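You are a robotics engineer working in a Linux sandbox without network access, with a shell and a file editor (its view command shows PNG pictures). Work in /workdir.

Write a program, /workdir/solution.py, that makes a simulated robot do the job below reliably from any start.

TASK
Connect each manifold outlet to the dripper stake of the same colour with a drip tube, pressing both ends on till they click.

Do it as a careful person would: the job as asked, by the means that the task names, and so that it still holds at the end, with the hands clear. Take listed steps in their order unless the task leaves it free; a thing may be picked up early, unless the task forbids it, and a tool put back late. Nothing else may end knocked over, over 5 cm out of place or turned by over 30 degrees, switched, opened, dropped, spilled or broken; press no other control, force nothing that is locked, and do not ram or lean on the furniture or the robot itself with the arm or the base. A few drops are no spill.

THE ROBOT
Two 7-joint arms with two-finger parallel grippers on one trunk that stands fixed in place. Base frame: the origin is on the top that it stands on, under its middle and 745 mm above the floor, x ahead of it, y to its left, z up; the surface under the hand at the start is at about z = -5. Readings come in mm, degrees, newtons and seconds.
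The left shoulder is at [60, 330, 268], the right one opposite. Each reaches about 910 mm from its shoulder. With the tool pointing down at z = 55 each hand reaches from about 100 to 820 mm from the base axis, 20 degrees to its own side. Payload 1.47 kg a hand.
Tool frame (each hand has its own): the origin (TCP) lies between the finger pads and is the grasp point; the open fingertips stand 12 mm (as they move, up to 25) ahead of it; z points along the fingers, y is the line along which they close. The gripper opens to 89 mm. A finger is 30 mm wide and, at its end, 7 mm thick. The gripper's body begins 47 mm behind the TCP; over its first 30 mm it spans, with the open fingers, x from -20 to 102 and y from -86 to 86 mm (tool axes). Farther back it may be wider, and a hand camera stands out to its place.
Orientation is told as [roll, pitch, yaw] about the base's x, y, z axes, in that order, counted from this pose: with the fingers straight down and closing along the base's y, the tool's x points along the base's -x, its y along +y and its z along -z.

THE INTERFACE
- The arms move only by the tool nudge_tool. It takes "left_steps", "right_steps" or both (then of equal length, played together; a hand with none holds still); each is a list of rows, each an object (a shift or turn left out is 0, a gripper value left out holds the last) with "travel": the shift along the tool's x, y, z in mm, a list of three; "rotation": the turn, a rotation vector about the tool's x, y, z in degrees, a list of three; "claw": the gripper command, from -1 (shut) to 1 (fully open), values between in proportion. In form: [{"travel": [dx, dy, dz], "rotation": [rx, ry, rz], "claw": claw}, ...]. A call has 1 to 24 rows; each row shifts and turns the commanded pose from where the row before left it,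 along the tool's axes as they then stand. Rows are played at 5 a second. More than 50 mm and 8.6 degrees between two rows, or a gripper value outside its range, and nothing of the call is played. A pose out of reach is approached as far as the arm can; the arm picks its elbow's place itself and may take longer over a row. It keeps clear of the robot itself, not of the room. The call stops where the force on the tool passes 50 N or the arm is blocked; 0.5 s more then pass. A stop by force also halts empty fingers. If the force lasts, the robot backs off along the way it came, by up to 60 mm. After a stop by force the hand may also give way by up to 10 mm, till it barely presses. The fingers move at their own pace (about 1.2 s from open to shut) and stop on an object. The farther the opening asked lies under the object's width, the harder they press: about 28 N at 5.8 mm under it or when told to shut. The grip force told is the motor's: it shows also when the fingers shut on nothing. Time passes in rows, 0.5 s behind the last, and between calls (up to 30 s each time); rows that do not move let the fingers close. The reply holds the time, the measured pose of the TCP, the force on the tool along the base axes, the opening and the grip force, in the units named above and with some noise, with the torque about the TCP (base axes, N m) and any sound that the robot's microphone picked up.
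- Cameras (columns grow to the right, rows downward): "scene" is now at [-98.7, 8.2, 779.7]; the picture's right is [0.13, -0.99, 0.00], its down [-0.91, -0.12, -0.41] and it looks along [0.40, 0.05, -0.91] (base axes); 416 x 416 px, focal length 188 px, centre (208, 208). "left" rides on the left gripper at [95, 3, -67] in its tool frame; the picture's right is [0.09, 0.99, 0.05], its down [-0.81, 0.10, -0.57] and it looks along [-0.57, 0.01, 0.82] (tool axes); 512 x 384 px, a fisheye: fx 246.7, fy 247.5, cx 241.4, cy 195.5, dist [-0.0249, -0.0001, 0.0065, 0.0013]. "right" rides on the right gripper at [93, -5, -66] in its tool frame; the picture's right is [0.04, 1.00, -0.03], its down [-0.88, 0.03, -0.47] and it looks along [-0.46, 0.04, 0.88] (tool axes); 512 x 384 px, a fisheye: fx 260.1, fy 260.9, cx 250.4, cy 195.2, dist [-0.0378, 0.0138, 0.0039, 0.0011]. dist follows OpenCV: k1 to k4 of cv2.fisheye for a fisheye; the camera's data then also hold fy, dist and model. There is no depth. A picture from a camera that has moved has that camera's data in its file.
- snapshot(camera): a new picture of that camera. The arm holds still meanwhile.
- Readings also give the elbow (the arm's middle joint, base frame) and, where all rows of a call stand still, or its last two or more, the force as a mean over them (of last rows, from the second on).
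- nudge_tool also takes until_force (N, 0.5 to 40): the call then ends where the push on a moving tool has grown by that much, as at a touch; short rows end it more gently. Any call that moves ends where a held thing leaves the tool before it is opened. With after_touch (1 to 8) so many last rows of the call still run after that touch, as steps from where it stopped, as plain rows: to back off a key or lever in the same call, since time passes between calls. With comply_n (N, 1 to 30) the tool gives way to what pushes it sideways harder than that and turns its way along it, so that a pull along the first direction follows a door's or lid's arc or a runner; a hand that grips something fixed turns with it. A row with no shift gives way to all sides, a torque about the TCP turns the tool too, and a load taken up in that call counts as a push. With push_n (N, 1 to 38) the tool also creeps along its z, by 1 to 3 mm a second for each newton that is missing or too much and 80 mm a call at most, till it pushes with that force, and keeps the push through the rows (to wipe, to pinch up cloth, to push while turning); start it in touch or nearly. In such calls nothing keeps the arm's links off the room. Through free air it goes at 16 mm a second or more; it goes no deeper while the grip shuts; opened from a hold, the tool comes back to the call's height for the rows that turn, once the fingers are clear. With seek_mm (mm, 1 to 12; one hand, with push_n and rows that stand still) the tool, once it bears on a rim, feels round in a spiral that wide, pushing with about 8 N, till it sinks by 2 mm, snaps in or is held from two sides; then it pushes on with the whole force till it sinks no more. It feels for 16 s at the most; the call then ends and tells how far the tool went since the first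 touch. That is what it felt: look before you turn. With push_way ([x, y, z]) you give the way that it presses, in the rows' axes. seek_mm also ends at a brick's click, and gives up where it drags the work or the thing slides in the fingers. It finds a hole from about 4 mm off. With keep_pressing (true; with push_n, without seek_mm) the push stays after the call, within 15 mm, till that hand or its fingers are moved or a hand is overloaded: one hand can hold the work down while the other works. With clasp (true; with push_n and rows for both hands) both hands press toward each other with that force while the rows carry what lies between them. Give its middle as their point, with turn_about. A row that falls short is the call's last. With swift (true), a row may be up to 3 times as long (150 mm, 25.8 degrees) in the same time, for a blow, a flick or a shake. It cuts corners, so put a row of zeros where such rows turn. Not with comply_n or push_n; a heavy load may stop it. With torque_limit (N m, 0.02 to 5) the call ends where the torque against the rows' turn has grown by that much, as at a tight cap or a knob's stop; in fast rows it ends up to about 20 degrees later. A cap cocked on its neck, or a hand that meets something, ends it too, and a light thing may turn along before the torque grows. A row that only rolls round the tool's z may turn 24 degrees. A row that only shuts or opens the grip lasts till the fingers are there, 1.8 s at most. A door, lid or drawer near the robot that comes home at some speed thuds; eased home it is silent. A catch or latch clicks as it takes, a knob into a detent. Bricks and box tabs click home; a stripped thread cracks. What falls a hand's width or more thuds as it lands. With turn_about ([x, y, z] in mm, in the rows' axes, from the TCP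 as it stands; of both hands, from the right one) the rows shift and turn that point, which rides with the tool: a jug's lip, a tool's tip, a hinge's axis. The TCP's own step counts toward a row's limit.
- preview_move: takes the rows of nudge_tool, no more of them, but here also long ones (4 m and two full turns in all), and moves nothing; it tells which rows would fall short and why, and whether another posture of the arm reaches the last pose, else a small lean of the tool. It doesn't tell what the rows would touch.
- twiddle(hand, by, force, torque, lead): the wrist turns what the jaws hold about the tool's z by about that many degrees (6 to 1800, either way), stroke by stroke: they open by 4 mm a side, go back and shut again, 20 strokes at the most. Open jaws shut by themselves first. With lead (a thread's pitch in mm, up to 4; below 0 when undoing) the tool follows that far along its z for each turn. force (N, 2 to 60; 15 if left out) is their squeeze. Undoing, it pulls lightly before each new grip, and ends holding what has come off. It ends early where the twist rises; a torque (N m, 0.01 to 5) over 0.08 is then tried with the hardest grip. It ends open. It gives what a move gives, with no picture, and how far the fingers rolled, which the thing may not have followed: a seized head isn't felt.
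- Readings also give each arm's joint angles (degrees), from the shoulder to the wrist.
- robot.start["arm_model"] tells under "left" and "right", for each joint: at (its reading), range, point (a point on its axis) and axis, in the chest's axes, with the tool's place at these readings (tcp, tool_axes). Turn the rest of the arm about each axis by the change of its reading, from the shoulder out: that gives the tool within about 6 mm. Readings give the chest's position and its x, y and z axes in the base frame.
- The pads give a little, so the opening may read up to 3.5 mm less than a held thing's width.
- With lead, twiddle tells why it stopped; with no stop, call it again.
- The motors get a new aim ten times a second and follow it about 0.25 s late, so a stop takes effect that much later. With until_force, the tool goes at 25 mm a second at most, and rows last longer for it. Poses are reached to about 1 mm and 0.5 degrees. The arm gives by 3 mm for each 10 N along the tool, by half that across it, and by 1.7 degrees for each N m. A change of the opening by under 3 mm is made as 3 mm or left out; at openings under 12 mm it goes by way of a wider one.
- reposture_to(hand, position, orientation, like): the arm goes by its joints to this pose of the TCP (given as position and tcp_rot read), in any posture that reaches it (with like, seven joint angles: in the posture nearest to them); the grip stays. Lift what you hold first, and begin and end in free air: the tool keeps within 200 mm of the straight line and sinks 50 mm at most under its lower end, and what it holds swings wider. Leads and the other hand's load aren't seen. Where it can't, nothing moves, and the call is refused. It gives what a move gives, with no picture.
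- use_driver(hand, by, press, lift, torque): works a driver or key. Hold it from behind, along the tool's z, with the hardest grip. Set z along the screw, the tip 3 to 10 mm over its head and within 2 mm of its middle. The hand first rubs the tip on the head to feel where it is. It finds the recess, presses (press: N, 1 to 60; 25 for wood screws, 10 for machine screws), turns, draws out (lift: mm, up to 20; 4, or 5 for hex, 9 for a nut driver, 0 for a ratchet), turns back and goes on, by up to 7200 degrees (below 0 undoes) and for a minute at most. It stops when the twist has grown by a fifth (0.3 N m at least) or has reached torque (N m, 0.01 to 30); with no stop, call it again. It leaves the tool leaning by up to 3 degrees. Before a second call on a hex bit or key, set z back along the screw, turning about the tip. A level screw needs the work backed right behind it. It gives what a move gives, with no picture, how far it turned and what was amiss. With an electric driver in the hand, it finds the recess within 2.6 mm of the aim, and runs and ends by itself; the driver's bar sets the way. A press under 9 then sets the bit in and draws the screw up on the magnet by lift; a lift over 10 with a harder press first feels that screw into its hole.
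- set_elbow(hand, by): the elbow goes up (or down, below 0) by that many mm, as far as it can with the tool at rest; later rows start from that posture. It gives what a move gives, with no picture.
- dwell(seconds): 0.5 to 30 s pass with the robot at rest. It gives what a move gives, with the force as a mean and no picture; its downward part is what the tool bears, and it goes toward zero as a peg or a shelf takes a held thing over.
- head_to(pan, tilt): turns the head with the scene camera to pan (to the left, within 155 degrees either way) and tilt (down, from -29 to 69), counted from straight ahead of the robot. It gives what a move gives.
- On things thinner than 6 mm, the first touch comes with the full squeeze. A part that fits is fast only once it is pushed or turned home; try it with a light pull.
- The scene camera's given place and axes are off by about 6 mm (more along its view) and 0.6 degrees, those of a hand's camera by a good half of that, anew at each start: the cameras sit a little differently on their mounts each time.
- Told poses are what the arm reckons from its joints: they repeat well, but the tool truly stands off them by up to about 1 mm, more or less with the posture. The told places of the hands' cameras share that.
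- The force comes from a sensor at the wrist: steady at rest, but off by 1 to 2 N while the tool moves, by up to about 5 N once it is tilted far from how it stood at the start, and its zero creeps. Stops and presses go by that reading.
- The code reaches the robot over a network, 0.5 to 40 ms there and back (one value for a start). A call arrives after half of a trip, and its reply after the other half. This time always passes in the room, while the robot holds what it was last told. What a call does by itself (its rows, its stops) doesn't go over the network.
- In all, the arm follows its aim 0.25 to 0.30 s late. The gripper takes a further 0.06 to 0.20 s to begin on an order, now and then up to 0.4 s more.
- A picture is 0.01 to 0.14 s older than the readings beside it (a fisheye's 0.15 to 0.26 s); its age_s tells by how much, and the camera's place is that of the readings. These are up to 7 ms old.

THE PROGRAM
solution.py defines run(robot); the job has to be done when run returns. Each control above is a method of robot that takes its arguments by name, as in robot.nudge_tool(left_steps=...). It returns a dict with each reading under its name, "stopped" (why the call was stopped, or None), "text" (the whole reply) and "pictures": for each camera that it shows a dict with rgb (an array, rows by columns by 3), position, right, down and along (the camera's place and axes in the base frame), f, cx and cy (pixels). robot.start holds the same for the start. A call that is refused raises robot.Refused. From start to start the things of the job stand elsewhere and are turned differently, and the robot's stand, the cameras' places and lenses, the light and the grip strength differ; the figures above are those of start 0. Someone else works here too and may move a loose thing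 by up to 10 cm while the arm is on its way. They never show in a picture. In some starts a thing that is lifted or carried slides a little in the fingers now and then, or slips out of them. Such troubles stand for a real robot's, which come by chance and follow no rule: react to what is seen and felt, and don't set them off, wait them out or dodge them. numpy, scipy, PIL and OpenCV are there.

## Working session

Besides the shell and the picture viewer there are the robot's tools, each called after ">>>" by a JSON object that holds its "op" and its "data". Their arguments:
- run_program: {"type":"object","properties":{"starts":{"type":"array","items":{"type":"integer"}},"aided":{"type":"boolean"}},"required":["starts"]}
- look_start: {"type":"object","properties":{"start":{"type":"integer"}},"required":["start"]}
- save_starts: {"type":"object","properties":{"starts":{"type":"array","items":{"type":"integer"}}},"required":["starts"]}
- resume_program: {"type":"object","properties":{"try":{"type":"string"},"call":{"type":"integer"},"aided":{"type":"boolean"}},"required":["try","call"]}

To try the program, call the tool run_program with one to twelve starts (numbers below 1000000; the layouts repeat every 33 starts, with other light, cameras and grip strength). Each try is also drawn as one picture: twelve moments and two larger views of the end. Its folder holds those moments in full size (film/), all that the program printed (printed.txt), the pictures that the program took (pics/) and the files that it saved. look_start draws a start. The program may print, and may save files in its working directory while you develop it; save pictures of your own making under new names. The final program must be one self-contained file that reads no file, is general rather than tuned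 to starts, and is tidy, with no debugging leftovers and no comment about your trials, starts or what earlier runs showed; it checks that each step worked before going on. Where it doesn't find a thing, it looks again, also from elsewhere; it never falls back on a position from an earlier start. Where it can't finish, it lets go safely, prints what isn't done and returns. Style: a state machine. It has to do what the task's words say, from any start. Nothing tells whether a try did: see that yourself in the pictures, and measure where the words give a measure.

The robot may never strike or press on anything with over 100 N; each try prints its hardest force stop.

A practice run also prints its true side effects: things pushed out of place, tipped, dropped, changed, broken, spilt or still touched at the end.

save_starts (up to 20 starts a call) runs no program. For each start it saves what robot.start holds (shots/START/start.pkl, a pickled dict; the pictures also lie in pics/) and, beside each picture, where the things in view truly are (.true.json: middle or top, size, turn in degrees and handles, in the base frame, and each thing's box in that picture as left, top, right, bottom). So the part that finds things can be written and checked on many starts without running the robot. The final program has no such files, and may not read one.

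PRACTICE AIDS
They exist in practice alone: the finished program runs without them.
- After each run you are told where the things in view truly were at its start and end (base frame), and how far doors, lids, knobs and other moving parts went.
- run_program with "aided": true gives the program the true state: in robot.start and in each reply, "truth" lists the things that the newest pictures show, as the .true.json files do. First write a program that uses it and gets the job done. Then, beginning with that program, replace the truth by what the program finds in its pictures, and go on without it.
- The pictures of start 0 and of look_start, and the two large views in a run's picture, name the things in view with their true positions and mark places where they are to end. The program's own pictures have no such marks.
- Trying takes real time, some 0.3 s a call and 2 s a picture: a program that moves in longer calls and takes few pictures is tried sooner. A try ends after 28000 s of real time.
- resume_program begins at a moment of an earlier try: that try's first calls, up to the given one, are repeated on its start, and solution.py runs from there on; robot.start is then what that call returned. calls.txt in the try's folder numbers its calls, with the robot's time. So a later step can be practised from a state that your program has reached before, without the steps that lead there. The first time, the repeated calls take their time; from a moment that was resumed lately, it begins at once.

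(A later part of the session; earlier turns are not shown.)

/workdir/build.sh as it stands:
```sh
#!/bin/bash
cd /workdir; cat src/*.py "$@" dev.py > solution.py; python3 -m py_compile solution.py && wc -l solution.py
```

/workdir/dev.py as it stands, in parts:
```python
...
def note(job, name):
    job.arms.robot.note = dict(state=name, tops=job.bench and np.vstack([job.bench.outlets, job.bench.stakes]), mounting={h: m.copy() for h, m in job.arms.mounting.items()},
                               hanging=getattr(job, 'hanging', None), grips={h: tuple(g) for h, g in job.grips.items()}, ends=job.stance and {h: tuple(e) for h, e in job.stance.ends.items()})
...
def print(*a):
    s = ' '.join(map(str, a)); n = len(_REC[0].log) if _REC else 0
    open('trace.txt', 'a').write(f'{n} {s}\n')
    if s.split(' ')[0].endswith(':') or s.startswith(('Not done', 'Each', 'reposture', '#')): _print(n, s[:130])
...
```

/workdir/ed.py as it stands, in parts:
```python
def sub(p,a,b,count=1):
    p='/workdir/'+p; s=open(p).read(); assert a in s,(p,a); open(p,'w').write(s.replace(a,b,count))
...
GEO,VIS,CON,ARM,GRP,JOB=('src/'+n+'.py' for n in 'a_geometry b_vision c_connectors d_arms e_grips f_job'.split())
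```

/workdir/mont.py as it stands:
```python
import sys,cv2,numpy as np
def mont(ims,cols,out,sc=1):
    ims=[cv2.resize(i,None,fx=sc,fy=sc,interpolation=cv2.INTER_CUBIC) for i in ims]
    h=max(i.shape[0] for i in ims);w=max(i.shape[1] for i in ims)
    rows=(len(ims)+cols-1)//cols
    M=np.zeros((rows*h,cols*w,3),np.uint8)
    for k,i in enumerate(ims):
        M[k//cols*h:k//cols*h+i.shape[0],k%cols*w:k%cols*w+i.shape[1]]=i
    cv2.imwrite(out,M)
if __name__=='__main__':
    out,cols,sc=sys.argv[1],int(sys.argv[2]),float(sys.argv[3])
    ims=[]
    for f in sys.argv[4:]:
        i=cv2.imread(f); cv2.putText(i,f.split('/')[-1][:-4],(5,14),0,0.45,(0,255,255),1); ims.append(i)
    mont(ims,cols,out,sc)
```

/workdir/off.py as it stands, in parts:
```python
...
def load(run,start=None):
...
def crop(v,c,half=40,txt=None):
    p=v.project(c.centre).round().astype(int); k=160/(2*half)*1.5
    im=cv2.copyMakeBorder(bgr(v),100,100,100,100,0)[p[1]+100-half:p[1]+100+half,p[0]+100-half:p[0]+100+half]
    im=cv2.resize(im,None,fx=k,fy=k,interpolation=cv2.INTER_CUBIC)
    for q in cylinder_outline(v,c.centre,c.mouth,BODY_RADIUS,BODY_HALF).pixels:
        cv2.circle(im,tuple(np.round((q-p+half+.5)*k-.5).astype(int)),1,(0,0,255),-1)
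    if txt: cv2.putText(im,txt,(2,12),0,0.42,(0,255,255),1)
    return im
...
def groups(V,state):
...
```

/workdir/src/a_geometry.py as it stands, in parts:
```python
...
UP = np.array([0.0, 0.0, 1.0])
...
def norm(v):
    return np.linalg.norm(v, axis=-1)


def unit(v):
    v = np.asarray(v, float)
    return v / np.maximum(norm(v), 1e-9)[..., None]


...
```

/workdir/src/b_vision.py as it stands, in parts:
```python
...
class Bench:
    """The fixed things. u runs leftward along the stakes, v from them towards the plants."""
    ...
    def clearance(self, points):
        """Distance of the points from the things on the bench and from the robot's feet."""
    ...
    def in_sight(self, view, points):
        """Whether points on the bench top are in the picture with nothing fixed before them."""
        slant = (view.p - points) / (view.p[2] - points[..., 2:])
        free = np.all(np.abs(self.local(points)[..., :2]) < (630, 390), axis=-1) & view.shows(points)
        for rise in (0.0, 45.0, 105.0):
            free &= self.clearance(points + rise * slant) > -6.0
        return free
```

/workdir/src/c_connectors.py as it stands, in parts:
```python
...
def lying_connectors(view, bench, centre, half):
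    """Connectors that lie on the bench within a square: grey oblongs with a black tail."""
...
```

```bash
cd /workdir && sed -n 1,290p src/f_job.py
```

```text
# ---------------------------------------------------------------- the state machine

SETBACKS_PER_TUBE = 14
MISSES_PER_PICK = 4
OUTLOOKS = np.array([(0, 0, 0), (-110, -40, 0), (170, -150, 0), (-40, 130, 0), (-60, -190, 20)])


class Job:
    """Each state is a method that does one step, checks it and returns the next state."""

    def __init__(self, robot):
        self.arms = Arms(robot)
        self.bench = None
        self.partners = None        # for each stake, its outlet
        self.stances = None         # for each stake, the ways to stand at it and at its outlet
        self.stance = None          # the one in use
        self.joined = set()
        self.pick = None
        self.tried = []             # picks made since the last tube was fitted
        self.hanging = None         # where the tube's free connector is expected
        self.misses = 0             # failures in a row to take that connector
        self.grips = {}             # by hand: the held connector in the tool's frame
        self.mountable = set()      # hands whose grip is fit for mounting
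        self.snapped = set()        # hands whose end of the tube is on its port
        self.tare = {}
        self.setbacks = 0

    def run(self):
        state = self.survey
        while state:
            note(self, state.__name__)  # dbg
            try:
                state = state()
            except (Trouble, self.arms.robot.Refused) as trouble:
                print(f"{state.__name__}: {trouble}")
                self.setbacks += 1
                if state == self.give_up:
                    state = self.finish
                else:
                    state = self.recover if self.setbacks <= SETBACKS_PER_TUBE else self.give_up

    # ---- moves and checks that several states share

    def park_pose(self, hand):
        side = SIDE[hand]
        y = side * max(side * self.bench.origin[1] + 350.0, 150.0)
        return tool_pose([390.0, y, self.bench.z + CLEAR_HEIGHT], 0.0, -10.0)

    def raised(self, pose, height=CLEAR_HEIGHT):
        return pose._replace(p=at_height(pose.p, max(pose.p[2], self.bench.z + height)))

    def rise(self, hand):
        """Lifts a hand clear of the tubes; where it catches on one, it backs away and tries again."""
        arms = self.arms
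        for _ in range(3):
            now = arms.pose(hand)
            if now.p[2] > self.bench.z + 245.0 or not arms.touch(hand, self.raised(now, 255.0), step=5.0):
                break
            print('# caught', hand, now.p, arms.pose(hand).p)  # dbg
            arms.move(hand, now, shifted(now, 40.0 * toward(now.yaw)), step=10.0, must_arrive=False)
        arms.move(hand, self.raised(arms.pose(hand)), must_arrive=False)
        now = arms.pose(hand)
        if now.p[2] < self.bench.z + 280.0:
            arms.move(hand, self.raised(tool_pose(now.p + [50.0, 0.0, 0.0], now.yaw)), must_arrive=False)

    def park(self, *hands):
        arms = self.arms
        for hand in sorted(hands, key=lambda hand: arms.pose(hand).p[0]):
            arms.move(hand, self.raised(arms.pose(hand)), must_arrive=False)
            if not arms.reposture(hand, self.park_pose(hand)):
                print('reposture refused', hand)  # dbg
                arms.move(hand, self.park_pose(hand), must_arrive=False)
                arms.reposture(hand, self.park_pose(hand))

    def back_out(self, hand):
        """A hand lets go of what it holds, backs out from under the tubes and rises."""
        arms = self.arms
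        arms.set_jaws(hand, np.clip(arms.opening(hand), 32.0, 89.0))
        self.forget_grip(hand)
        now = arms.pose(hand)
        way = [backed_off(now, 45.0)]
        for by, straighter in product((160.0, 120.0, 80.0), (0.0, 0.4, 0.8)):
            far = backed_off(now, by)
            far = between(far, tool_pose(far.p, far.yaw), straighter)
            if arms.reaches({hand: way + [far]}):
                way.append(far)
                break
        print('back', hand, round(norm(way[-1].p - now.p)), round(angle_between(way[-1].R[:, 2], -UP)))  # dbg
        if now.p[2] < self.bench.z + 290.0:
            arms.move(hand, *way, step=20.0, must_arrive=False)
            self.rise(hand)

    def withdraw(self, *hands):
        for hand in sorted(hands, key=lambda hand: -self.arms.pose(hand).p[0]):
            self.back_out(hand)
        self.park(*hands)

    def grip_at_port(self, hand):
        """A hand goes to its port and shuts; tells whether it holds a connector there."""
        arms = self.arms
        pose = mount_pose(self.stance.ends[hand], MOUNT_GRIP, 0.0)
        near = backed_off(pose, 60.0)
        arms.move(hand, self.raised(tool_pose(near.p + 60.0 * self.bench.v, pose.yaw)), self.raised(near, 265.0), near,
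                  step=30.0, opening=32.0)
        arms.move_exactly(hand, pose)
        self.tare[hand] = arms.load(hand)
        arms.set_jaws(hand, 0.0)
        return arms.holds(hand, MOUNT_GRIP)

    def forget_grip(self, hand):
        self.grips.pop(hand, None)
        self.mountable.discard(hand)

    def check_grips(self):
        for hand, grip in self.grips.items():
            if not self.arms.holds(hand, grip):
                raise Trouble(f"the {hand} hand has lost its connector")

    def reachable_paths(self, stance, poses, lead_in=False):
        """Mounting paths from these poses that both arms can follow, with room to press; or None."""
        for head_start in (0.0, 0.5, 1.0):
            paths = mounting_paths(self.bench, stance, poses, head_start)
            if self.arms.reaches({hand: [poses[hand]] * lead_in + path[:2]
                                  + [shifted(path[-1], -30.0 * UP), backed_off(path[-1], 30.0)]
                                  for hand, path in paths.items()}):
                return paths
        return None

    def mouth_yaw(self, hand, grip, stance):
        """Where a held connector points while the other end changes hands.

        For the last change it points to the robot, as at its outlet, so that the tube is not twisted.
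        """
        if hand == stance.stake_hand or grip is not MOUNT_GRIP:
            return self.bench.yaw + SIDE[hand] * 90.0
        _, hanging = next(holding_poses(self.bench, hand, grip, 0.0))
        ahead = heading(hanging - SHOULDER[hand])
        return np.clip(self.bench.yaw + 180.0 * np.sign(stance.ends[hand].yaw), ahead - 165.0, ahead + 165.0)

    def mouth_height(self, hand):
        grip = self.grips[hand]
        mouth = in_base(self.arms.pose(hand), grip.centre + BODY_HALF * grip.mouth)
        return mouth[2] - self.stance.ends[hand].top[2]

    # ---- states: getting to know the bench

    def survey(self):
        arms = self.arms
        for hand in sorted(HANDS, key=lambda hand: -abs(arms.pose(hand).p[1])):
            arms.reposture(hand, tool_pose([340.0, 260.0 * SIDE[hand], 330.0], 0.0))
        for x, y in product((300.0, 400.0), (150.0, 330.0)):
            place = np.array([x, y, 330.0]) + 12.0 * (self.setbacks % 4)
            arms.move_together({hand: [tool_pose(place * [1, SIDE[hand], 1], 0.0)] for hand in HANDS}, opening=89.0)
            for hand in HANDS:
                tops = find_ports(arms.look(hand))
                if tops is not None:
                    self.bench = Bench(tops)
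                    return self.measure_ports
        raise Trouble("the outlets and stakes are not to be seen")

    def measure_ports(self):
        arms, views, colours = self.arms, {}, {}
        self.park(*HANDS)
        for hand in HANDS:
            side = SIDE[hand]
            elsewhere = 25.0 * min(self.setbacks, 1) * toward(130.0 * self.setbacks)
            arms.move(hand, tool_pose(self.bench.point(0.0, -20.0, 290.0) + elsewhere, self.bench.yaw))
            views[hand] = [arms.look(hand)]
            tops = find_ports(views[hand][0])
            if tops is None:
                raise Trouble("the outlets and stakes are not where they seemed")
            bench = self.bench = Bench(tops)
            colours[hand] = [collar_colour(views[hand][0], top) for top in tops]
            for u, v, height, yaw, lean in ((110, -60, 200, 75, 35), (0, 0, 215, 0, 30),
                                            (10, -60, 180, -90, -30), (0, -100, 200, -160, 30)):
                pose = tool_pose(bench.point(side * u, v, height) + elsewhere, bench.yaw + side * yaw, lean)
                if arms.reaches({hand: [pose]}):
                    arms.move(hand, pose, must_arrive=False)
                    views[hand].append(arms.look(hand))
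            self.park(hand)
        tops, scatter = adjust_ports(views, tops, colours)
        self.partners, mismatch = pair_by_colour(colours)
        print('ports', [len(v) for v in views.values()], round(scatter, 2), round(mismatch, 3), self.partners, Bench(tops).origin, round(Bench(tops).yaw))  # dbg
        if scatter > 0.8 or mismatch > 0.12:
            for mounting in arms.mounting.values():
                mounting[:] = 0.0
            raise Trouble("the collars do not fit the pictures")
        self.bench = Bench(tops)
        self.stances = [possible_stances(self.bench, self.partners, stake) for stake in range(PAIRS)]
        return self.find_tube

    # ---- states: fetching a tube

    def next_stance(self, connectors):
        """The first stance of the best plan that the arms can carry out."""
        leftward = sum(np.sign(self.bench.local(connector.centre)[0]) for connector in connectors)
        while True:
            plan = best_order(self.stances, self.joined, "left" if leftward >= 0 else "right")
            stance = next((stance for stance in plan if not stance.previewed), None)
            if stance is None:
                print('plan', *(f'{s.stake}{s.stake_hand[0]}{s.ends[s.stake_hand].yaw - self.bench.yaw:+.0f}{s.ends[OTHER[s.stake_hand]].yaw - self.bench.yaw:+.0f}/{s.cost:.0f}+{s.clashes[[*self.joined, *(t.stake for t in plan[:i])]].sum():.0f}' for i, s in enumerate(plan)))  # dbg
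                return plan[0]
            taker, holder = stance.stake_hand, OTHER[stance.stake_hand]
            pose, hanging = list(holding_poses(self.bench, holder, MOUNT_GRIP,
                                               self.mouth_yaw(holder, MOUNT_GRIP, stance)))[-1]
            poses = {holder: pose, taker: tool_pose(hanging, self.bench.yaw + SIDE[taker] * 90.0, LEAN)}
            stance.previewed = True
            if not self.reachable_paths(stance, poses, lead_in=True):
                print('  no', stance.stake, taker[0], *(round(e.yaw - self.bench.yaw) for e in stance.ends.values()), [why(l[2]['text']) for l in self.arms.robot.log[-3:]])  # dbg
                stance.cost += 1000.0

    def find_tube(self):
        """Looks for the loose tubes, from elsewhere if need be, and chooses how to pick one up."""
        arms, bench = self.arms, self.bench
        for outlook in np.roll(OUTLOOKS, -(len(self.tried) // 2), axis=0):
            connectors, stretches = [], []
            for hand in HANDS:
                pose = shifted(self.park_pose(hand), outlook * [1, SIDE[hand], 1])
                if outlook.any() and arms.reaches({hand: [pose]}):
                    arms.move(hand, pose)
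                view = arms.look(hand)
                for connector in lying_connectors(view, bench, view.p, 440.0):
                    if all(norm(connector.centre - known.centre) > 14.0 for known in connectors):
                        connectors.append(connector)
                        stretches += stretches_near(view, bench, connector)
            if outlook.any():
                self.park(*HANDS)
            self.stance = self.next_stance(connectors)
            picks = possible_picks(bench, connectors + stretches, self.stance.stake_hand, self.tried)
            print('seen', len(connectors), len(stretches), 'picks', len(picks))  # dbg
            for pick in picks[:100]:
                pose = pick_pose(bench, pick.target, pick.yaw, pick.lean)
                if arms.reaches({pick.hand: [self.raised(pose, 240.0), shifted(pose, -8.0 * UP)]}):
                    self.pick = pick
                    self.tried.append(pick)
                    return self.grasp
        raise Trouble("no loose tube is to be had")

    def grasp(self):
        """Looks again from close by, feels for the bench top and shuts the jaws."""
        arms, bench = self.arms, self.bench
        hand, target, yaw, lean, opening, _ = self.pick
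        pose = pick_pose(bench, target, yaw, lean)
        arms.move(hand, self.raised(pose, 240.0), shifted(pose, 90.0 * UP), opening=opening + 8.0)
        search = lying_connectors if target.radius == BODY_RADIUS else lying_stretches
        seen = search(arms.look(hand), bench, pose.p, 80.0)
        seen += [thing._replace(mouth=-thing.mouth) for thing in seen if thing.radius == TUBE_RADIUS]
        seen = [thing for thing in seen
                if norm(thing.centre - target.centre) < 14.0 and angle_between(thing.mouth, target.mouth) < 30.0]
        if not seen:
            raise Trouble("the tube is not where it was seen")
        thing = min(seen, key=lambda thing: norm(thing.centre - target.centre))
        pose = pick_pose(bench, thing, yaw + wrap(heading(thing.mouth) - heading(target.mouth)), lean)
        print('pick', hand, thing.centre, thing.radius, round(yaw), lean, opening, round(self.pick.merit), check(self, thing))  # dbg
        arms.move(hand, shifted(pose, 70.0 * UP), shifted(pose, 22.0 * UP), step=25.0, opening=opening)
        arms.touch(hand, shifted(pose, -6.0 * UP), step=1.5)
        touched = arms.pose(hand)
        if touched.p[2] > pose.p[2] + 8.0:
            raise Trouble("the fingers met something above the bench")
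        arms.move(hand, shifted(touched, 0.3 * thing.radius * UP))
        arms.set_jaws(hand, 0.0)
        print('  touch', round(touched.p[2] - pose.p[2], 1), 'opening', arms.opening(hand))  # dbg
        if not arms.holds(hand, thing):
            raise Trouble("the jaws missed the tube")
        now = arms.pose(hand)
        self.grips = {hand: thing._replace(centre=(thing.centre - now.p) @ now.R, mouth=thing.mouth @ now.R)}
        self.misses = 0 if thing.radius == BODY_RADIUS else MISSES_PER_PICK
        return self.carry

    def carry(self):
        """Lifts the tube and takes it round the end of the planter."""
        arms, bench = self.arms, self.bench
        (hand, grip), = self.grips.items()
        now = arms.pose(hand)
        u, v, _ = bench.local(now.p)
        goal, _ = next(holding_poses(bench, hand, grip, self.mouth_yaw(hand, grip, self.stance)))
        path = [shifted(now, 60.0 * UP), self.raised(now, 200.0)]
        for share, corner in ((0.4, min(v, 60.0)), (0.8, 170.0)):
            place = bench.point(np.sign(u) * 290.0, corner, CLEAR_HEIGHT + 20.0)
            place[0] = np.clip(place[0], 280.0, 550.0)
            if v < 150.0:
                path.append(tool_pose(place, now.yaw + share * (goal.yaw - now.yaw)))
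        arms.move(hand, *path, step=35.0)
        self.check_grips()
        return self.hold_out if self.misses < MISSES_PER_PICK else self.lay_down

    # ---- states: changing hands

    def hold_out(self):
        """The empty hand waits aside while the other holds the tube so that its far connector hangs free."""
```

```bash
cd /workdir && sed -n 290,600p src/f_job.py
```

```text
        """The empty hand waits aside while the other holds the tube so that its far connector hangs free."""
        arms, bench = self.arms, self.bench
        (holder, grip), = self.grips.items()
        taker = OTHER[holder]
        mouth_yaw = self.mouth_yaw(holder, grip, self.stance)
        mouth_yaw -= np.sign(mouth_yaw) * (35.0 if abs(mouth_yaw) < 120.0 else 12.0) * (self.setbacks % 3)
        options = list(holding_poses(bench, holder, grip, mouth_yaw))
        outward = bench.yaw + SIDE[taker] * 90.0
        waiting = at_height(options[-1][1] + 250.0 * toward(outward), bench.z + CLEAR_HEIGHT)
        arms.move(taker, tool_pose(waiting, np.clip(arms.pose(taker).yaw, -140.0, 140.0)), tool_pose(waiting, outward))
        for pose, self.hanging in options:
            turning = at_height(options[-1][1], bench.z + CLEAR_HEIGHT)
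            yaws = (arms.pose(holder).yaw, pose.yaw)
            path = [tool_pose(turning, yaw) for yaw in yaws if np.ptp(yaws) > 90.0] + [pose]
            if arms.reaches({holder: path}):
                break
            print('  no hold', holder, pose.p, round(pose.yaw), why(arms.robot.log[-1][2]['text']))  # dbg
        arms.move(holder, *path, step=30.0)
        if self.misses:
            arms.shake(holder)
        self.check_grips()
        return self.take

    def take(self):
        """The empty hand finds the hanging connector and grips it for mounting."""
        arms, bench = self.arms, self.bench
        holder, = self.grips
        hand, views = OTHER[holder], []
        outward = bench.yaw + SIDE[hand] * 90.0
        self.misses += 1
        for yaw in outward + SIDE[hand] * np.array([-12.0, 24.0]):
            arms.move(hand, tool_pose(self.hanging + 118.0 * toward(yaw) + 130.0 * UP, yaw, LEAN),
                      opening=89.0, must_arrive=False)
            views.append(arms.look(hand))
        connector = hanging_connector(views, self.hanging)
        print('hang', holder[0], 'M' * (holder in self.mountable) + 'SO'[holder != self.stance.stake_hand], bench.local(connector.centre) - bench.local(self.hanging), 100 * bench.axes @ connector.mouth, round(connector.score, 2), check(self, connector))  # dbg
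        if connector.score < 0.09:
            raise Trouble("the hanging connector is not to be seen")
        for yaw in outward + SIDE[hand] * np.array([0.0, -20.0, 20.0, -40.0, 40.0]):
            pose = taking_pose(connector, yaw)
            hull = in_base(pose, gripper_points(64.0))
            clear = bench.clearance(hull).min() > 5.0 and hull[:, 2].min() > bench.z + 15.0
            if clear and arms.reaches({hand: [backed_off(pose, 110.0), backed_off(pose, -5.0)]}):
                break
            print('  no take', round(yaw), clear, why(arms.robot.log[-1][2]['text']))  # dbg
        else:
            raise Trouble("the hanging connector is out of reach")
        arms.move(hand, backed_off(pose, 110.0), backed_off(pose, 40.0), step=25.0, opening=64.0)
        connector = fit_connector(views + [arms.look(hand)], connector, 2.0)
        print('    refit', round(connector.score, 2), check(self, connector))  # dbg
        if connector.score < 0.05:
            raise Trouble("the hanging connector is not where it was seen")
        arms.move_exactly(hand, taking_pose(connector, yaw))
        arms.set_jaws(hand, 0.0)
        self.grips[hand] = MOUNT_GRIP
        arms.look(holder); arms.look(hand); print('     held', arms.opening(hand), check_grip(self, hand))  # dbg
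        self.check_grips()
        self.misses = 0
        self.mountable = self.mountable | {hand} if hand == self.stance.stake_hand else {hand}
        return self.bring if holder in self.mountable else self.let_go

    def let_go(self):
        """The hand whose grip is not fit for mounting lets its end of the tube hang."""
        arms = self.arms
        holder, = self.mountable
        hand = OTHER[holder]
        away = SIDE[holder] * self.bench.u
        arms.move(holder, self.raised(shifted(arms.pose(holder), 40.0 * away), 220.0), must_arrive=False)
        arms.set_jaws(hand, 60.0)
        self.forget_grip(hand)
        arms.move(hand, shifted(backed_off(arms.pose(hand), 25.0), -70.0 * away), must_arrive=False)
        self.check_grips()
        return self.hold_out if self.misses < MISSES_PER_PICK else self.lay_down

    # ---- states: mounting

    def bring(self):
        """Both hands take their connectors to just over the ports."""
        arms, planned = self.arms, self.stance
        poses = {hand: arms.pose(hand) for hand in HANDS}
        alike = [stance for stance in self.stances[planned.stake] if stance.stake_hand == planned.stake_hand
                 and all(abs(stance.ends[hand].yaw - planned.ends[hand].yaw) < 65.0 for hand in HANDS)]
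        alike.sort(key=lambda stance: stance.cost + stance.clashes[list(self.joined)].sum())
        for stance in alike:
            paths = self.reachable_paths(stance, poses)
            if paths:
                self.stance = stance
                break
            print('  no bring', *(round(e.yaw - self.bench.yaw) for e in stance.ends.values()), [why(l[2]['text']) for l in self.arms.robot.log[-3:]])  # dbg
        else:
            planned.cost += 1000.0
            self.misses = MISSES_PER_PICK
            raise Trouble("the ports are out of reach")
        arms.move_together({hand: path[:-1] for hand, path in paths.items()}, step=30.0)
        arms.move_together({hand: path[-1:] for hand, path in paths.items()}, step=10.0)
        for hand in HANDS: arms.look(hand); print('over', hand, round(self.stance.ends[hand].yaw - self.bench.yaw), check_grip(self, hand))  # dbg
        self.check_grips()
        return self.seat

    def fitting_hand(self):
        """The outlet's end is fitted first."""
        hand = self.stance.stake_hand
        return hand if self.snapped else OTHER[hand]

    def seat(self):
        """A connector is lowered, and feels round till it sits on its barb."""
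        arms, hand = self.arms, self.fitting_hand()
        above = mount_pose(self.stance.ends[hand], self.grips[hand], BARB + 6.0)
        if not arms.is_at(hand, above):
            arms.move(hand, self.raised(above, arms.pose(hand).p[2] - self.bench.z), above, step=15.0)
        arms.sounds["click"] = 0
        for back, aside in ((-0.7, 0.0), (-4.0, 0.0), (2.5, 0.0), (-1.0, 3.0), (-1.0, -3.0)):
            start = shifted(above, back * toward(above.yaw) + aside * above.R[:, 1])
            arms.move_exactly(hand, start)
            self.tare[hand] = arms.load(hand)
            arms.touch(hand, shifted(start, -(BARB + 6.0) * UP))
            h0, t0 = self.mouth_height(hand), arms.readings['time']  # dbg
            if self.mouth_height(hand) > BARB - 4.5:
                arms.play({hand: [{}, {}]}, push_n=10.0, seek_mm=3.0, push_way=(-UP @ start.R).tolist())
            self.check_grips()
            now = arms.pose(hand)
            print('seat', hand, round(h0, 1), round(self.mouth_height(hand), 1), np.array([toward(now.yaw), now.R[:, 1]]) @ (now.p - above.p), round(arms.readings['time'] - t0), arms.readings.get('heard') or '')  # dbg
            if arms.sounds["click"] or self.mouth_height(hand) < BARB - 3.0 and norm((now.p - start.p)[:2]) < 5.5:
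                return self.press
            arms.move(hand, now._replace(p=at_height(now.p, above.p[2])), step=4.0)
        self.mountable.discard(hand)
        raise Trouble("the connector did not find its barb")

    def push(self, hand, newtons, steps):
        """Brings the push on a connector to that force; a sound or a loose connector ends it early."""
        arms, start, sounds = self.arms, self.mouth_height(hand), self.arms.sounds.copy()
        for _ in range(steps):
            force = arms.push(hand, newtons, self.tare[hand], self.stance.ends[hand].top + 8.0 * UP)
            TRACE.append(f'{force[2]:.0f}/{self.mouth_height(hand):.1f}/{angle_between(arms.pose(hand).R[:, 2], -UP) - LEAN:.0f}')  # dbg
            settled = newtons < 0.0 and norm(force - newtons * UP) < 2.0
            if settled or arms.sounds != sounds or self.mouth_height(hand) > start + 3.0:
                break

    def press(self):
        """Presses the connector till it clicks, then tries it with a light pull."""
        hand, sounds = self.fitting_hand(), self.arms.sounds
        for newtons, steps in ((37.0, 10), (5.0, 5), (38.0, 9), (5.0, 5), (42.0, 9)):
            if not sounds["click"]:
                self.push(hand, newtons, steps)
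        home = self.mouth_height(hand)
        TRACE.append('snap' * sounds['click'])  # dbg
        self.push(hand, -3.0, 7)
        print('press', hand, *TRACE); TRACE.clear()  # dbg
        if not sounds["click"] or self.mouth_height(hand) > home + 2.5:
            self.mountable.discard(hand)
            raise Trouble("the connector did not click on")
        self.snapped.add(hand)
        if len(self.snapped) == 2:
            return self.release
        if self.stance.crowded:
            self.back_out(hand)
        return self.seat

    def release(self):
        self.withdraw(*HANDS)
        return self.inspect

    def inspect(self):
        """Looks whether both ends have stayed on; where it is in doubt, a hand feels for the connector."""
        views = [self.arms.look(hand) for hand in HANDS]
        for hand, end in self.stance.ends.items():
            if not any(looks_fitted(view, self.bench, end.top) for view in views):
                print('# doubt', hand)  # dbg
                if not self.grip_at_port(hand):
                    self.snapped.discard(hand)
                    raise Trouble("a connector has come off again")
                self.withdraw(hand)
        self.joined.add(self.stance.stake)
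        self.snapped, self.tried, self.setbacks = set(), [], 0
        print('joined', self.stance.stake, dict(self.arms.sounds))  # dbg
        return self.find_tube if len(self.joined) < PAIRS else self.finish

    # ---- states: after a setback

    def recover(self):
        """Clears the empty hands away and goes on from what the others still hold."""
        arms = self.arms
        if self.stances is None:
            return self.survey
        arms.rest(1.0)
        empty = [hand for hand in HANDS if hand not in self.grips or not arms.holds(hand, self.grips[hand])]
        if empty:
            self.withdraw(*empty)
        if len(self.snapped) == 2:
            return self.release
        if self.snapped:
            return self.seat if self.mountable - self.snapped else self.pull_off
        if not self.grips:
            return self.find_tube
        picked_only = all(grip is not MOUNT_GRIP for grip in self.grips.values())
        return self.carry if picked_only and self.misses == 0 else self.take_back

    def pull_off(self):
        """Takes the one fitted end off again, so that the other can be gripped anew."""
        arms = self.arms
        hand, = self.snapped
        if hand not in self.grips:
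            if not self.grip_at_port(hand):
                self.snapped.clear()
                raise Trouble("the fitted connector is gone")
            self.grips[hand] = MOUNT_GRIP
            self.mountable.add(hand)
        for pull in range(6, 44, 4):
            self.check_grips()
            self.push(hand, -pull, 2)
            if self.mouth_height(hand) > 5.0:
                print('pull', *TRACE); TRACE.clear()  # dbg
                self.snapped.clear()
                return self.take_back
        raise Trouble("the connector does not come off")

    def take_back(self):
        """Lifts the tube clear and takes it over the strip, where the hands can change their grips."""
        arms, bench = self.arms, self.bench
        poses = {hand: self.raised(arms.pose(hand), 280.0) for hand in self.grips}
        middle = np.mean([pose.p for pose in poses.values()], axis=0)
        if bench.local(middle)[1] < 60.0:
            way = at_height(bench.point(np.clip(-bench.origin[1], -100.0, 100.0), 130.0, 0.0) - middle, 0.0)
            arms.move_together({hand: [pose] for hand, pose in poses.items()}, step=25.0, must_arrive=False)
            arms.move_together({hand: [shifted(pose, way)] for hand, pose in poses.items()}, step=25.0,
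                               must_arrive=False)
        self.check_grips()
        if len(self.grips) == 1:
            return self.hold_out if self.misses < MISSES_PER_PICK else self.lay_down
        self.stance.cost += 20.0
        if len(self.mountable) == 2 and self.misses < MISSES_PER_PICK:
            return self.bring
        if len(self.mountable) != 1:
            self.mountable = {self.stance.stake_hand}
        return self.let_go

    def lay_down(self):
        """Lays the tube out on the bare strip with its ends apart, to be picked up afresh."""
        arms, bench = self.arms, self.bench
        (hand, grip), = self.grips.items()
        self.park(OTHER[hand])
        pose, _ = list(holding_poses(bench, hand, grip, bench.yaw + SIDE[hand] * 90.0))[-1]
        middle = np.clip(-bench.origin[1], -100.0, 100.0)
        path = [pose._replace(p=bench.point(middle + SIDE[hand] * along, v, height))
                for along, v, height in ((0.0, 170.0, 310.0), (10.0, STRIP, 230.0), (150.0, STRIP, 70.0))]
        arms.move(hand, *path, step=25.0)
        arms.touch(hand, shifted(path[-1], -42.0 * UP))
        self.withdraw(hand)
        return self.find_tube

    def give_up(self):
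        """Lays down a tube that is only held, and takes the hands away."""
        self.misses = MISSES_PER_PICK
        state = self.take_back
        while self.grips and not self.snapped:
            state = state()
        if self.bench:
            self.withdraw(*HANDS)
        return self.finish

    def finish(self):
        for hand in list(self.grips):
            self.arms.set_jaws(hand, 40.0)
        for stake in sorted(set(range(PAIRS)) - self.joined):
            print(f"Not done: stake {stake + 1} from the left is not connected to its outlet.")
        if len(self.joined) == PAIRS:
            print("Each outlet is connected to its stake.")


def run(robot):
    Job(robot).run()
```

```bash
cd /workdir && cat off.py tail.py show.py ed.py t11.py t13.py; ls runs | tail -12
```

```text
import pickle,glob,sys,json
for f in sorted(glob.glob('/workdir/src/*.py')): exec(compile(open(f).read(),f,'exec'))
from mont import mont
np.set_printoptions(precision=1,suppress=True,linewidth=220)
class Fake:
    def __init__(s,st): s.start=st
def load(run,start=None):
    d=glob.glob(f'/workdir/runs/{int(run):03d}_'+('*' if start is None else f'start{start}'))[0]
    st,log=pickle.load(open(d+'/log.pkl','rb')); A=Arms(Fake(st)); V=[]
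    for i,(n,k,r,note) in enumerate(log):
        if 'left_position' in r: A.readings=r
        if n=='snapshot' and k['camera']!='scene':
            h=k['camera']; pic=r['pictures'][h]
            if pic['rgb'].ndim<3: pic=dict(pic,rgb=cv2.imdecode(pic['rgb'],1))
            if note: A.mounting[h][:]=note['mounting'][h]
            v=View(pic,A.mounting[h],A.pose(h),A.opening(h)); v.hand=h; v.truth=r.get('truth'); v.call=i; v.note=note; v.readings=A.readings; V.append(v)
    A.dir=d; A.log=log
    return A,V
def bgr(v): return np.ascontiguousarray(v.rgb[...,::-1]).astype(np.uint8)
def crop(v,c,half=40,txt=None):
    p=v.project(c.centre).round().astype(int); k=160/(2*half)*1.5
    im=cv2.copyMakeBorder(bgr(v),100,100,100,100,0)[p[1]+100-half:p[1]+100+half,p[0]+100-half:p[0]+100+half]
    im=cv2.resize(im,None,fx=k,fy=k,interpolation=cv2.INTER_CUBIC)
    for q in cylinder_outline(v,c.centre,c.mouth,BODY_RADIUS,BODY_HALF).pixels:
        cv2.circle(im,tuple(np.round((q-p+half+.5)*k-.5).astype(int)),1,(0,0,255),-1)
    if txt: cv2.putText(im,txt,(2,12),0,0.42,(0,255,255),1)
    return im
def tnear(v,p):
    T=[t for t in v.truth or [] if t['name']=='tube connector']
    return min(T,key=lambda t:norm(np.array(t['centre'])-p)) if T else None
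def groups(V,state):
    G=[];last=None
    for v in V:
        if v.note['state']==state:
            if v.note is not last: G.append([])
            G[-1].append(v)
        last=v.note
    return G
exec(open('/workdir/off.py').read())
import re
A,V=load(sys.argv[1],sys.argv[2] if sys.argv[2]!='-' else None)
for spec in sys.argv[3:]:
  a,_,b=spec.partition(':'); a=int(a); b=int(b or a)
  for i,(n,k,r,note) in list(enumerate(A.log))[a-1:b]:
    if n in('dwell','snapshot'): continue
    s=f"{i+1} {note['state']} "+(n[:7]+' ' if n!='nudge_tool' else '')+' '.join(f'{a[0]}{len(b)}' if 'steps' in a else f'{a}={b}' for a,b in k.items() if not isinstance(b,list) or 'steps' in a)
    if 'left_position' in r:
        A.readings=r
        for h in HANDS:
            if h+'_steps' in k or k.get('hand')==h: s+=f" |{A.pose(h).p.round().astype(int)} y{A.pose(h).yaw:.0f} J{np.array(r[h+'_joint angles']).round().astype(int)} o{A.opening(h):.0f}"+(f' F{A.load(h)[0].round()}' if norm(A.load(h)[0])>2 else '')
        s+=' '+' '.join(f'{a}: {b}' for a,b in r.items() if b and not a.startswith(('left_','right_','left joints','right joints','stopped in','chest','head p','time','text','pictures','truth')))[:230]
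    elif n=='preview_move': s+=' '+r['text'][:260]
    print(re.sub(' +',' ',s).replace('[ ','['))
# show.py run start cols scale call call ... : the pictures taken at (or just before) these calls
exec(open('/workdir/off.py').read())
A,V=load(sys.argv[1],sys.argv[2]); cols=int(sys.argv[3]); k=float(sys.argv[4]); ims=[]
for c in map(int,sys.argv[5:]):
    v=[v for v in V if v.call<c][-1]; im=cv2.resize(bgr(v),None,fx=k,fy=k,interpolation=cv2.INTER_AREA)
    cv2.putText(im,f'{v.call+1} {v.hand} {v.note["state"]}',(3,14),0,0.5,(0,255,255),1); ims.append(im)
while len(ims)%cols: ims.append(ims[0]*0)
cv2.imwrite('/workdir/v/a.png',np.vstack([np.hstack(ims[i:i+cols]) for i in range(0,len(ims),cols)]))
def sub(p,a,b,count=1):
    p='/workdir/'+p; s=open(p).read(); assert a in s,(p,a); open(p,'w').write(s.replace(a,b,count))
def span(p,a,b,new):
    p='/workdir/'+p; s=open(p).read(); i=s.index(a); j=s.index(b,i) if b else len(s); open(p,'w').write(s[:i]+new+s[j:])
GEO,VIS,CON,ARM,GRP,JOB=('src/'+n+'.py' for n in 'a_geometry b_vision c_connectors d_arms e_grips f_job'.split())
exec(open('/workdir/off.py').read())
ims=[]
for st,p,lo in ((5,(310,225),610),(13,(362,360),498),(16,(260,-420),554),(5,(556,120),0)):
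    A,V=load(25,st); B=Bench(V[-1].note['tops']); p=np.array([*p,B.z+8])
    W=[v for v in V if v.call>lo and v.note['state'] in('find_tube','grasp') and v.shows(p) and norm(v.p-p)<520]
    W=W[:2]+[v for v in W if v.note['state']=='grasp'][:1]
    for v in W:
        g=level_grid(p,120,1,p[2]-5); im=np.ascontiguousarray(v.at(v.rgb,g)[...,::-1]).astype(np.uint8)
        for c in [x for c in lying_connectors(v,B,p,90.0) for x in [c]+stretches_near(v,B,c)]:
            a=((c.centre-g[0,0])[:2]).astype(int); b=(a+10*c.mouth[:2]).astype(int); cv2.line(im,tuple(a),tuple(b),(0,0,255),1); cv2.circle(im,tuple(a),2,(0,255,0))
        cv2.putText(im,f'{st} {v.call+1} {v.note["state"]}',(3,14),0,0.5,(0,255,255)); ims.append(im)
while len(ims)%6: ims.append(ims[0]*0)
cv2.imwrite('v/a.png',np.vstack([np.hstack(ims[i:i+6]) for i in range(0,len(ims),6)]))
exec(open('/workdir/off.py').read())
for st in (0,2,5,13,16):
    A,V=load(25,st); B=Bench(V[-1].note['tops']); tops=np.vstack([B.outlets,B.stakes]); on=np.zeros(10,bool); R={0:[],1:[]}; last=-1
    J=[(int(l.split()[0]),int(l.split()[3])) for l in open(A.dir+'/trace.txt') if '# joined' in l]
    for G in groups(V,'find_tube'):
        for n,s in J:
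            if n<=G[0].call: on[5+s]=on[[2,0,1,4,3][s]]=True
        if on.sum()==last: continue
        last=on.sum(); S=[]
        for v in G[:2]:
            P=tops[:,None]+np.array([14,19,24,29.])[:,None]*UP; S.append((Palette(v,B).grey(v.at(v.rgb,P))*v.shows(P)).mean(1))
        for i,s in enumerate(np.max(S,0)): R[int(on[i])].append((round(float(s),2),i))
    print(st,'bare',sorted(R[0])[-5:],'on',sorted(R[1])[:5])
    print('   ',*(f'{hanging_connector(G[:2],G[0].note["hanging"]).score:.2f}' for G in groups(V,'take')))
023_start3
023_start5
024_start0
024_start10
024_start2
024_start5
025_start0
025_start10
025_start13
025_start16
025_start2
025_start5
```

```bash
cd /workdir && cat > t14.py <<'E'
exec(open('/workdir/off.py').read())
ims=[]
for run,st in [(int(a.split(':')[0]),int(a.split(':')[1])) for a in sys.argv[1:]]:
    A,V=load(run,st); B=Bench(V[-1].note['tops']); tp=fp=fn=0; out=[]
    for G in groups(V,'find_tube'):
        T=[]
        for v in G[:2]:
            for t in v.truth or []:
                c=np.array(t['centre']) if 'centre' in t else None
                if t['name']=='tube connector' and c[2]<B.z+30 and all(norm(c-k)>3 for k in T): T.append(c)
        hit=set()
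        for v in G[:2]:
            for c in lying_connectors(v,B,v.p,440.):
                d=[norm(c.centre-4*c.mouth-k) for k in T]
                if d and min(d)<10: hit.add(int(np.argmin(d)))
                else:
                    fp+=1; out.append(f'FP {v.call+1}{v.hand[0]} {c.centre} {c.score:.2f} d{min(d,default=0):.0f}'); ims.append(crop(v,c,40,f'{st} {v.call+1} FP'))
        tp+=len(hit); fn+=len(T)-len(hit)
        if not hit: out.append(f'NONE {G[0].call+1} {np.array(T).round().tolist()}')
    print(st,'tp',tp,'fp',fp,'fn',fn); print(*out[:10],sep='\n')
if ims:
    ims=ims[:18]
    while len(ims)%6: ims.append(ims[0]*0)
    cv2.imwrite('v/a.png',np.vstack([np.hstack(ims[i:i+6]) for i in range(0,len(ims),6)]))
E
time python3 t14.py 25:0 25:2 25:5 25:13 25:16 25:10
```

```text
0 tp 23 fp 1 fn 7
FP 366l [184.8 109.4   3.4] 0.74 d230
2 tp 17 fp 0 fn 13
NONE 553 [[23.0, -135.0, 0.0], [73.0, -115.0, 0.0]]
5 tp 54 fp 20 fn 4
FP 320l [203.3  18.5   5.4] 0.87 d222
FP 455l [200.3  13.6   5.4] 0.64 d227
FP 612l [203.2  18.9   5.4] 0.74 d221
FP 676l [204.   19.4   5.4] 0.80 d220
FP 740l [204.9  19.5   5.4] 0.84 d220
FP 804l [205.7  19.7   5.4] 0.84 d219
FP 806r [211.4 -86.    5.4] 0.63 d311
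FP 868l [204.3  20.1   5.4] 0.87 d220
FP 932l [203.3  18.4   5.4] 0.81 d222
FP 934r [206.8 -82.6   5.4] 0.66 d309
13 tp 36 fp 8 fn 14
FP 161l [212.3 171.2   2.2] 0.76 d194
FP 161l [ 78.1 382.5   2.2] 0.61 d66
FP 383l [211.  169.5   2.2] 0.84 d234
FP 383l [ 79.8 382.7   2.2] 0.64 d270
FP 500l [ 77.4 382.6   2.2] 0.74 d273
FP 500l [211.4 170.6   2.2] 0.69 d233
FP 560l [211.4 170.6   2.2] 0.76 d232
FP 560l [ 73.6 382.9   2.2] 0.67 d277
NONE 1070 [[352.0, 350.0, 3.0], [375.0, 354.0, 2.0]]
NONE 1113 [[352.0, 350.0, 3.0], [375.0, 355.0, 2.0]]
16 tp 16 fp 2 fn 16
NONE 412 [[121.0, -416.0, 8.0], [170.0, -431.0, 8.0], [246.0, -415.0, 8.0], [274.0, -405.0, 8.0]]
FP 556l [194.6 -91.7   8.5] 0.86 d321
NONE 556 [[246.0, -415.0, 8.0], [274.0, -405.0, 8.0]]
FP 591l [194.  -90.7   8.5] 0.74 d322
NONE 591 [[244.0, -415.0, 8.0], [274.0, -405.0, 8.0]]
10 tp 8 fp 0 fn 2

real	0m18.568s
user	0m17.084s
sys	0m1.469s
```

View /workdir/v/a.png

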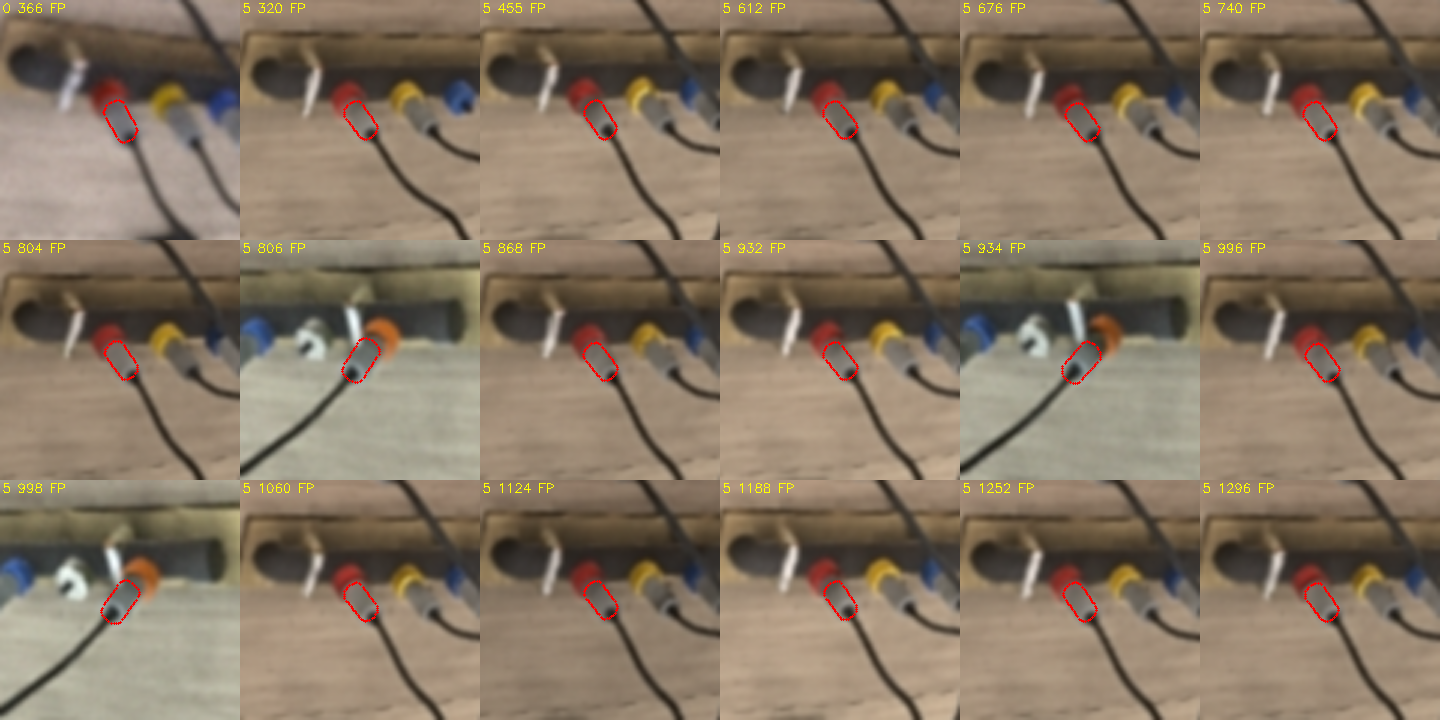

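```bash
cd /workdir && python3 - <<'E'
from ed import *
sub(VIS,'''            free &= self.clearance(points + rise * slant) > -6.0
        return free
''','''            free &= self.clearance(points + rise * slant) > -6.0
        for top in np.vstack([self.outlets, self.stakes]):
            free &= norm(np.cross(unit(slant), top + 18.0 * UP - view.p)) > 22.0
        return free
''')
E
python3 t14.py 25:0 25:5 25:13 25:16; python3 show.py 25 16 2 1 414 558; grep -n "seen\|pick" runs/025_start16/trace.txt | head -20
```

```text
0 tp 23 fp 0 fn 7

5 tp 54 fp 0 fn 4

13 tp 36 fp 4 fn 14
FP 161l [ 78.1 382.5   2.2] 0.61 d66
FP 383l [ 79.8 382.7   2.2] 0.64 d270
FP 500l [ 77.4 382.6   2.2] 0.74 d273
FP 560l [ 73.6 382.9   2.2] 0.67 d277
NONE 1070 [[352.0, 350.0, 3.0], [375.0, 354.0, 2.0]]
NONE 1113 [[352.0, 350.0, 3.0], [375.0, 355.0, 2.0]]
16 tp 16 fp 0 fn 16
NONE 412 [[121.0, -416.0, 8.0], [170.0, -431.0, 8.0], [246.0, -415.0, 8.0], [274.0, -405.0, 8.0]]
NONE 556 [[246.0, -415.0, 8.0], [274.0, -405.0, 8.0]]
NONE 591 [[244.0, -415.0, 8.0], [274.0, -405.0, 8.0]]
6:71 seen 10 picks 236
7:75 pick left [193.7 101.9   8.5] -107 (0.0, 38.0) 51 err[0.9 2.8 0.5] dtilt 0
26:180 seen 4 picks 124
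27:184 pick left [344.4 153.9   8.5] -118 (0.0, 38.0) 51 err[1.3 1.5 0.5] dtilt 0
47:288 seen 2 picks 66
48:292 pick left [574.7  22.9   8.5] -63 (-18.0, 38.0) 28 err[-1.1  1.5  0.5] dtilt 0
69:414 seen 0 picks 0
71:426 seen 3 picks 47
72:430 pick right [ 169.  -422.8    8.5] -89 (18.0, 38.0) 20 err[-1.   4.2  0.5] dtilt 0
93:558 seen 1 picks 0
95:570 seen 2 picks 19
96:574 pick right [ 273.7 -402.4    8.5] 105 (0.0, 27.0) 10 err[ 0.7 -1.3  0.5] dtilt 0
101:593 seen 1 picks 0
103:605 seen 2 picks 23
104:609 pick right [ 242.9 -406.9    8.5] -80 (18.0, 27.0) 8 err[-0.4  4.2  0.5] dtilt 0
```

View /workdir/v/a.png

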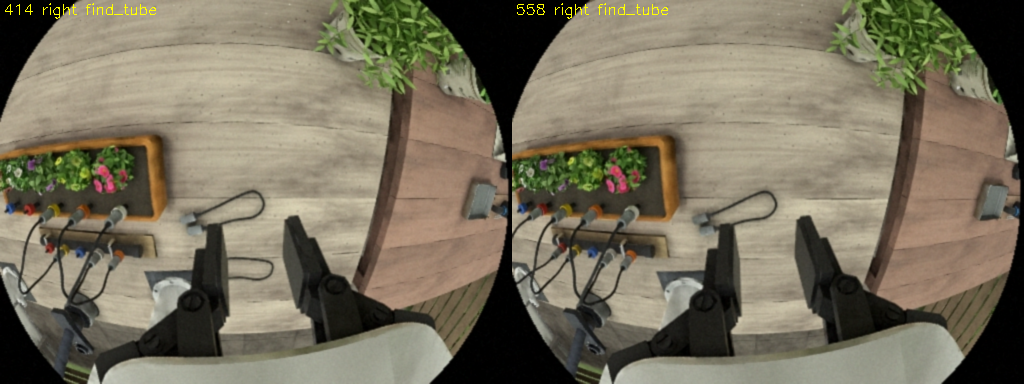

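```bash
cd /workdir && ./build.sh
```

```text
1524 solution.py
```

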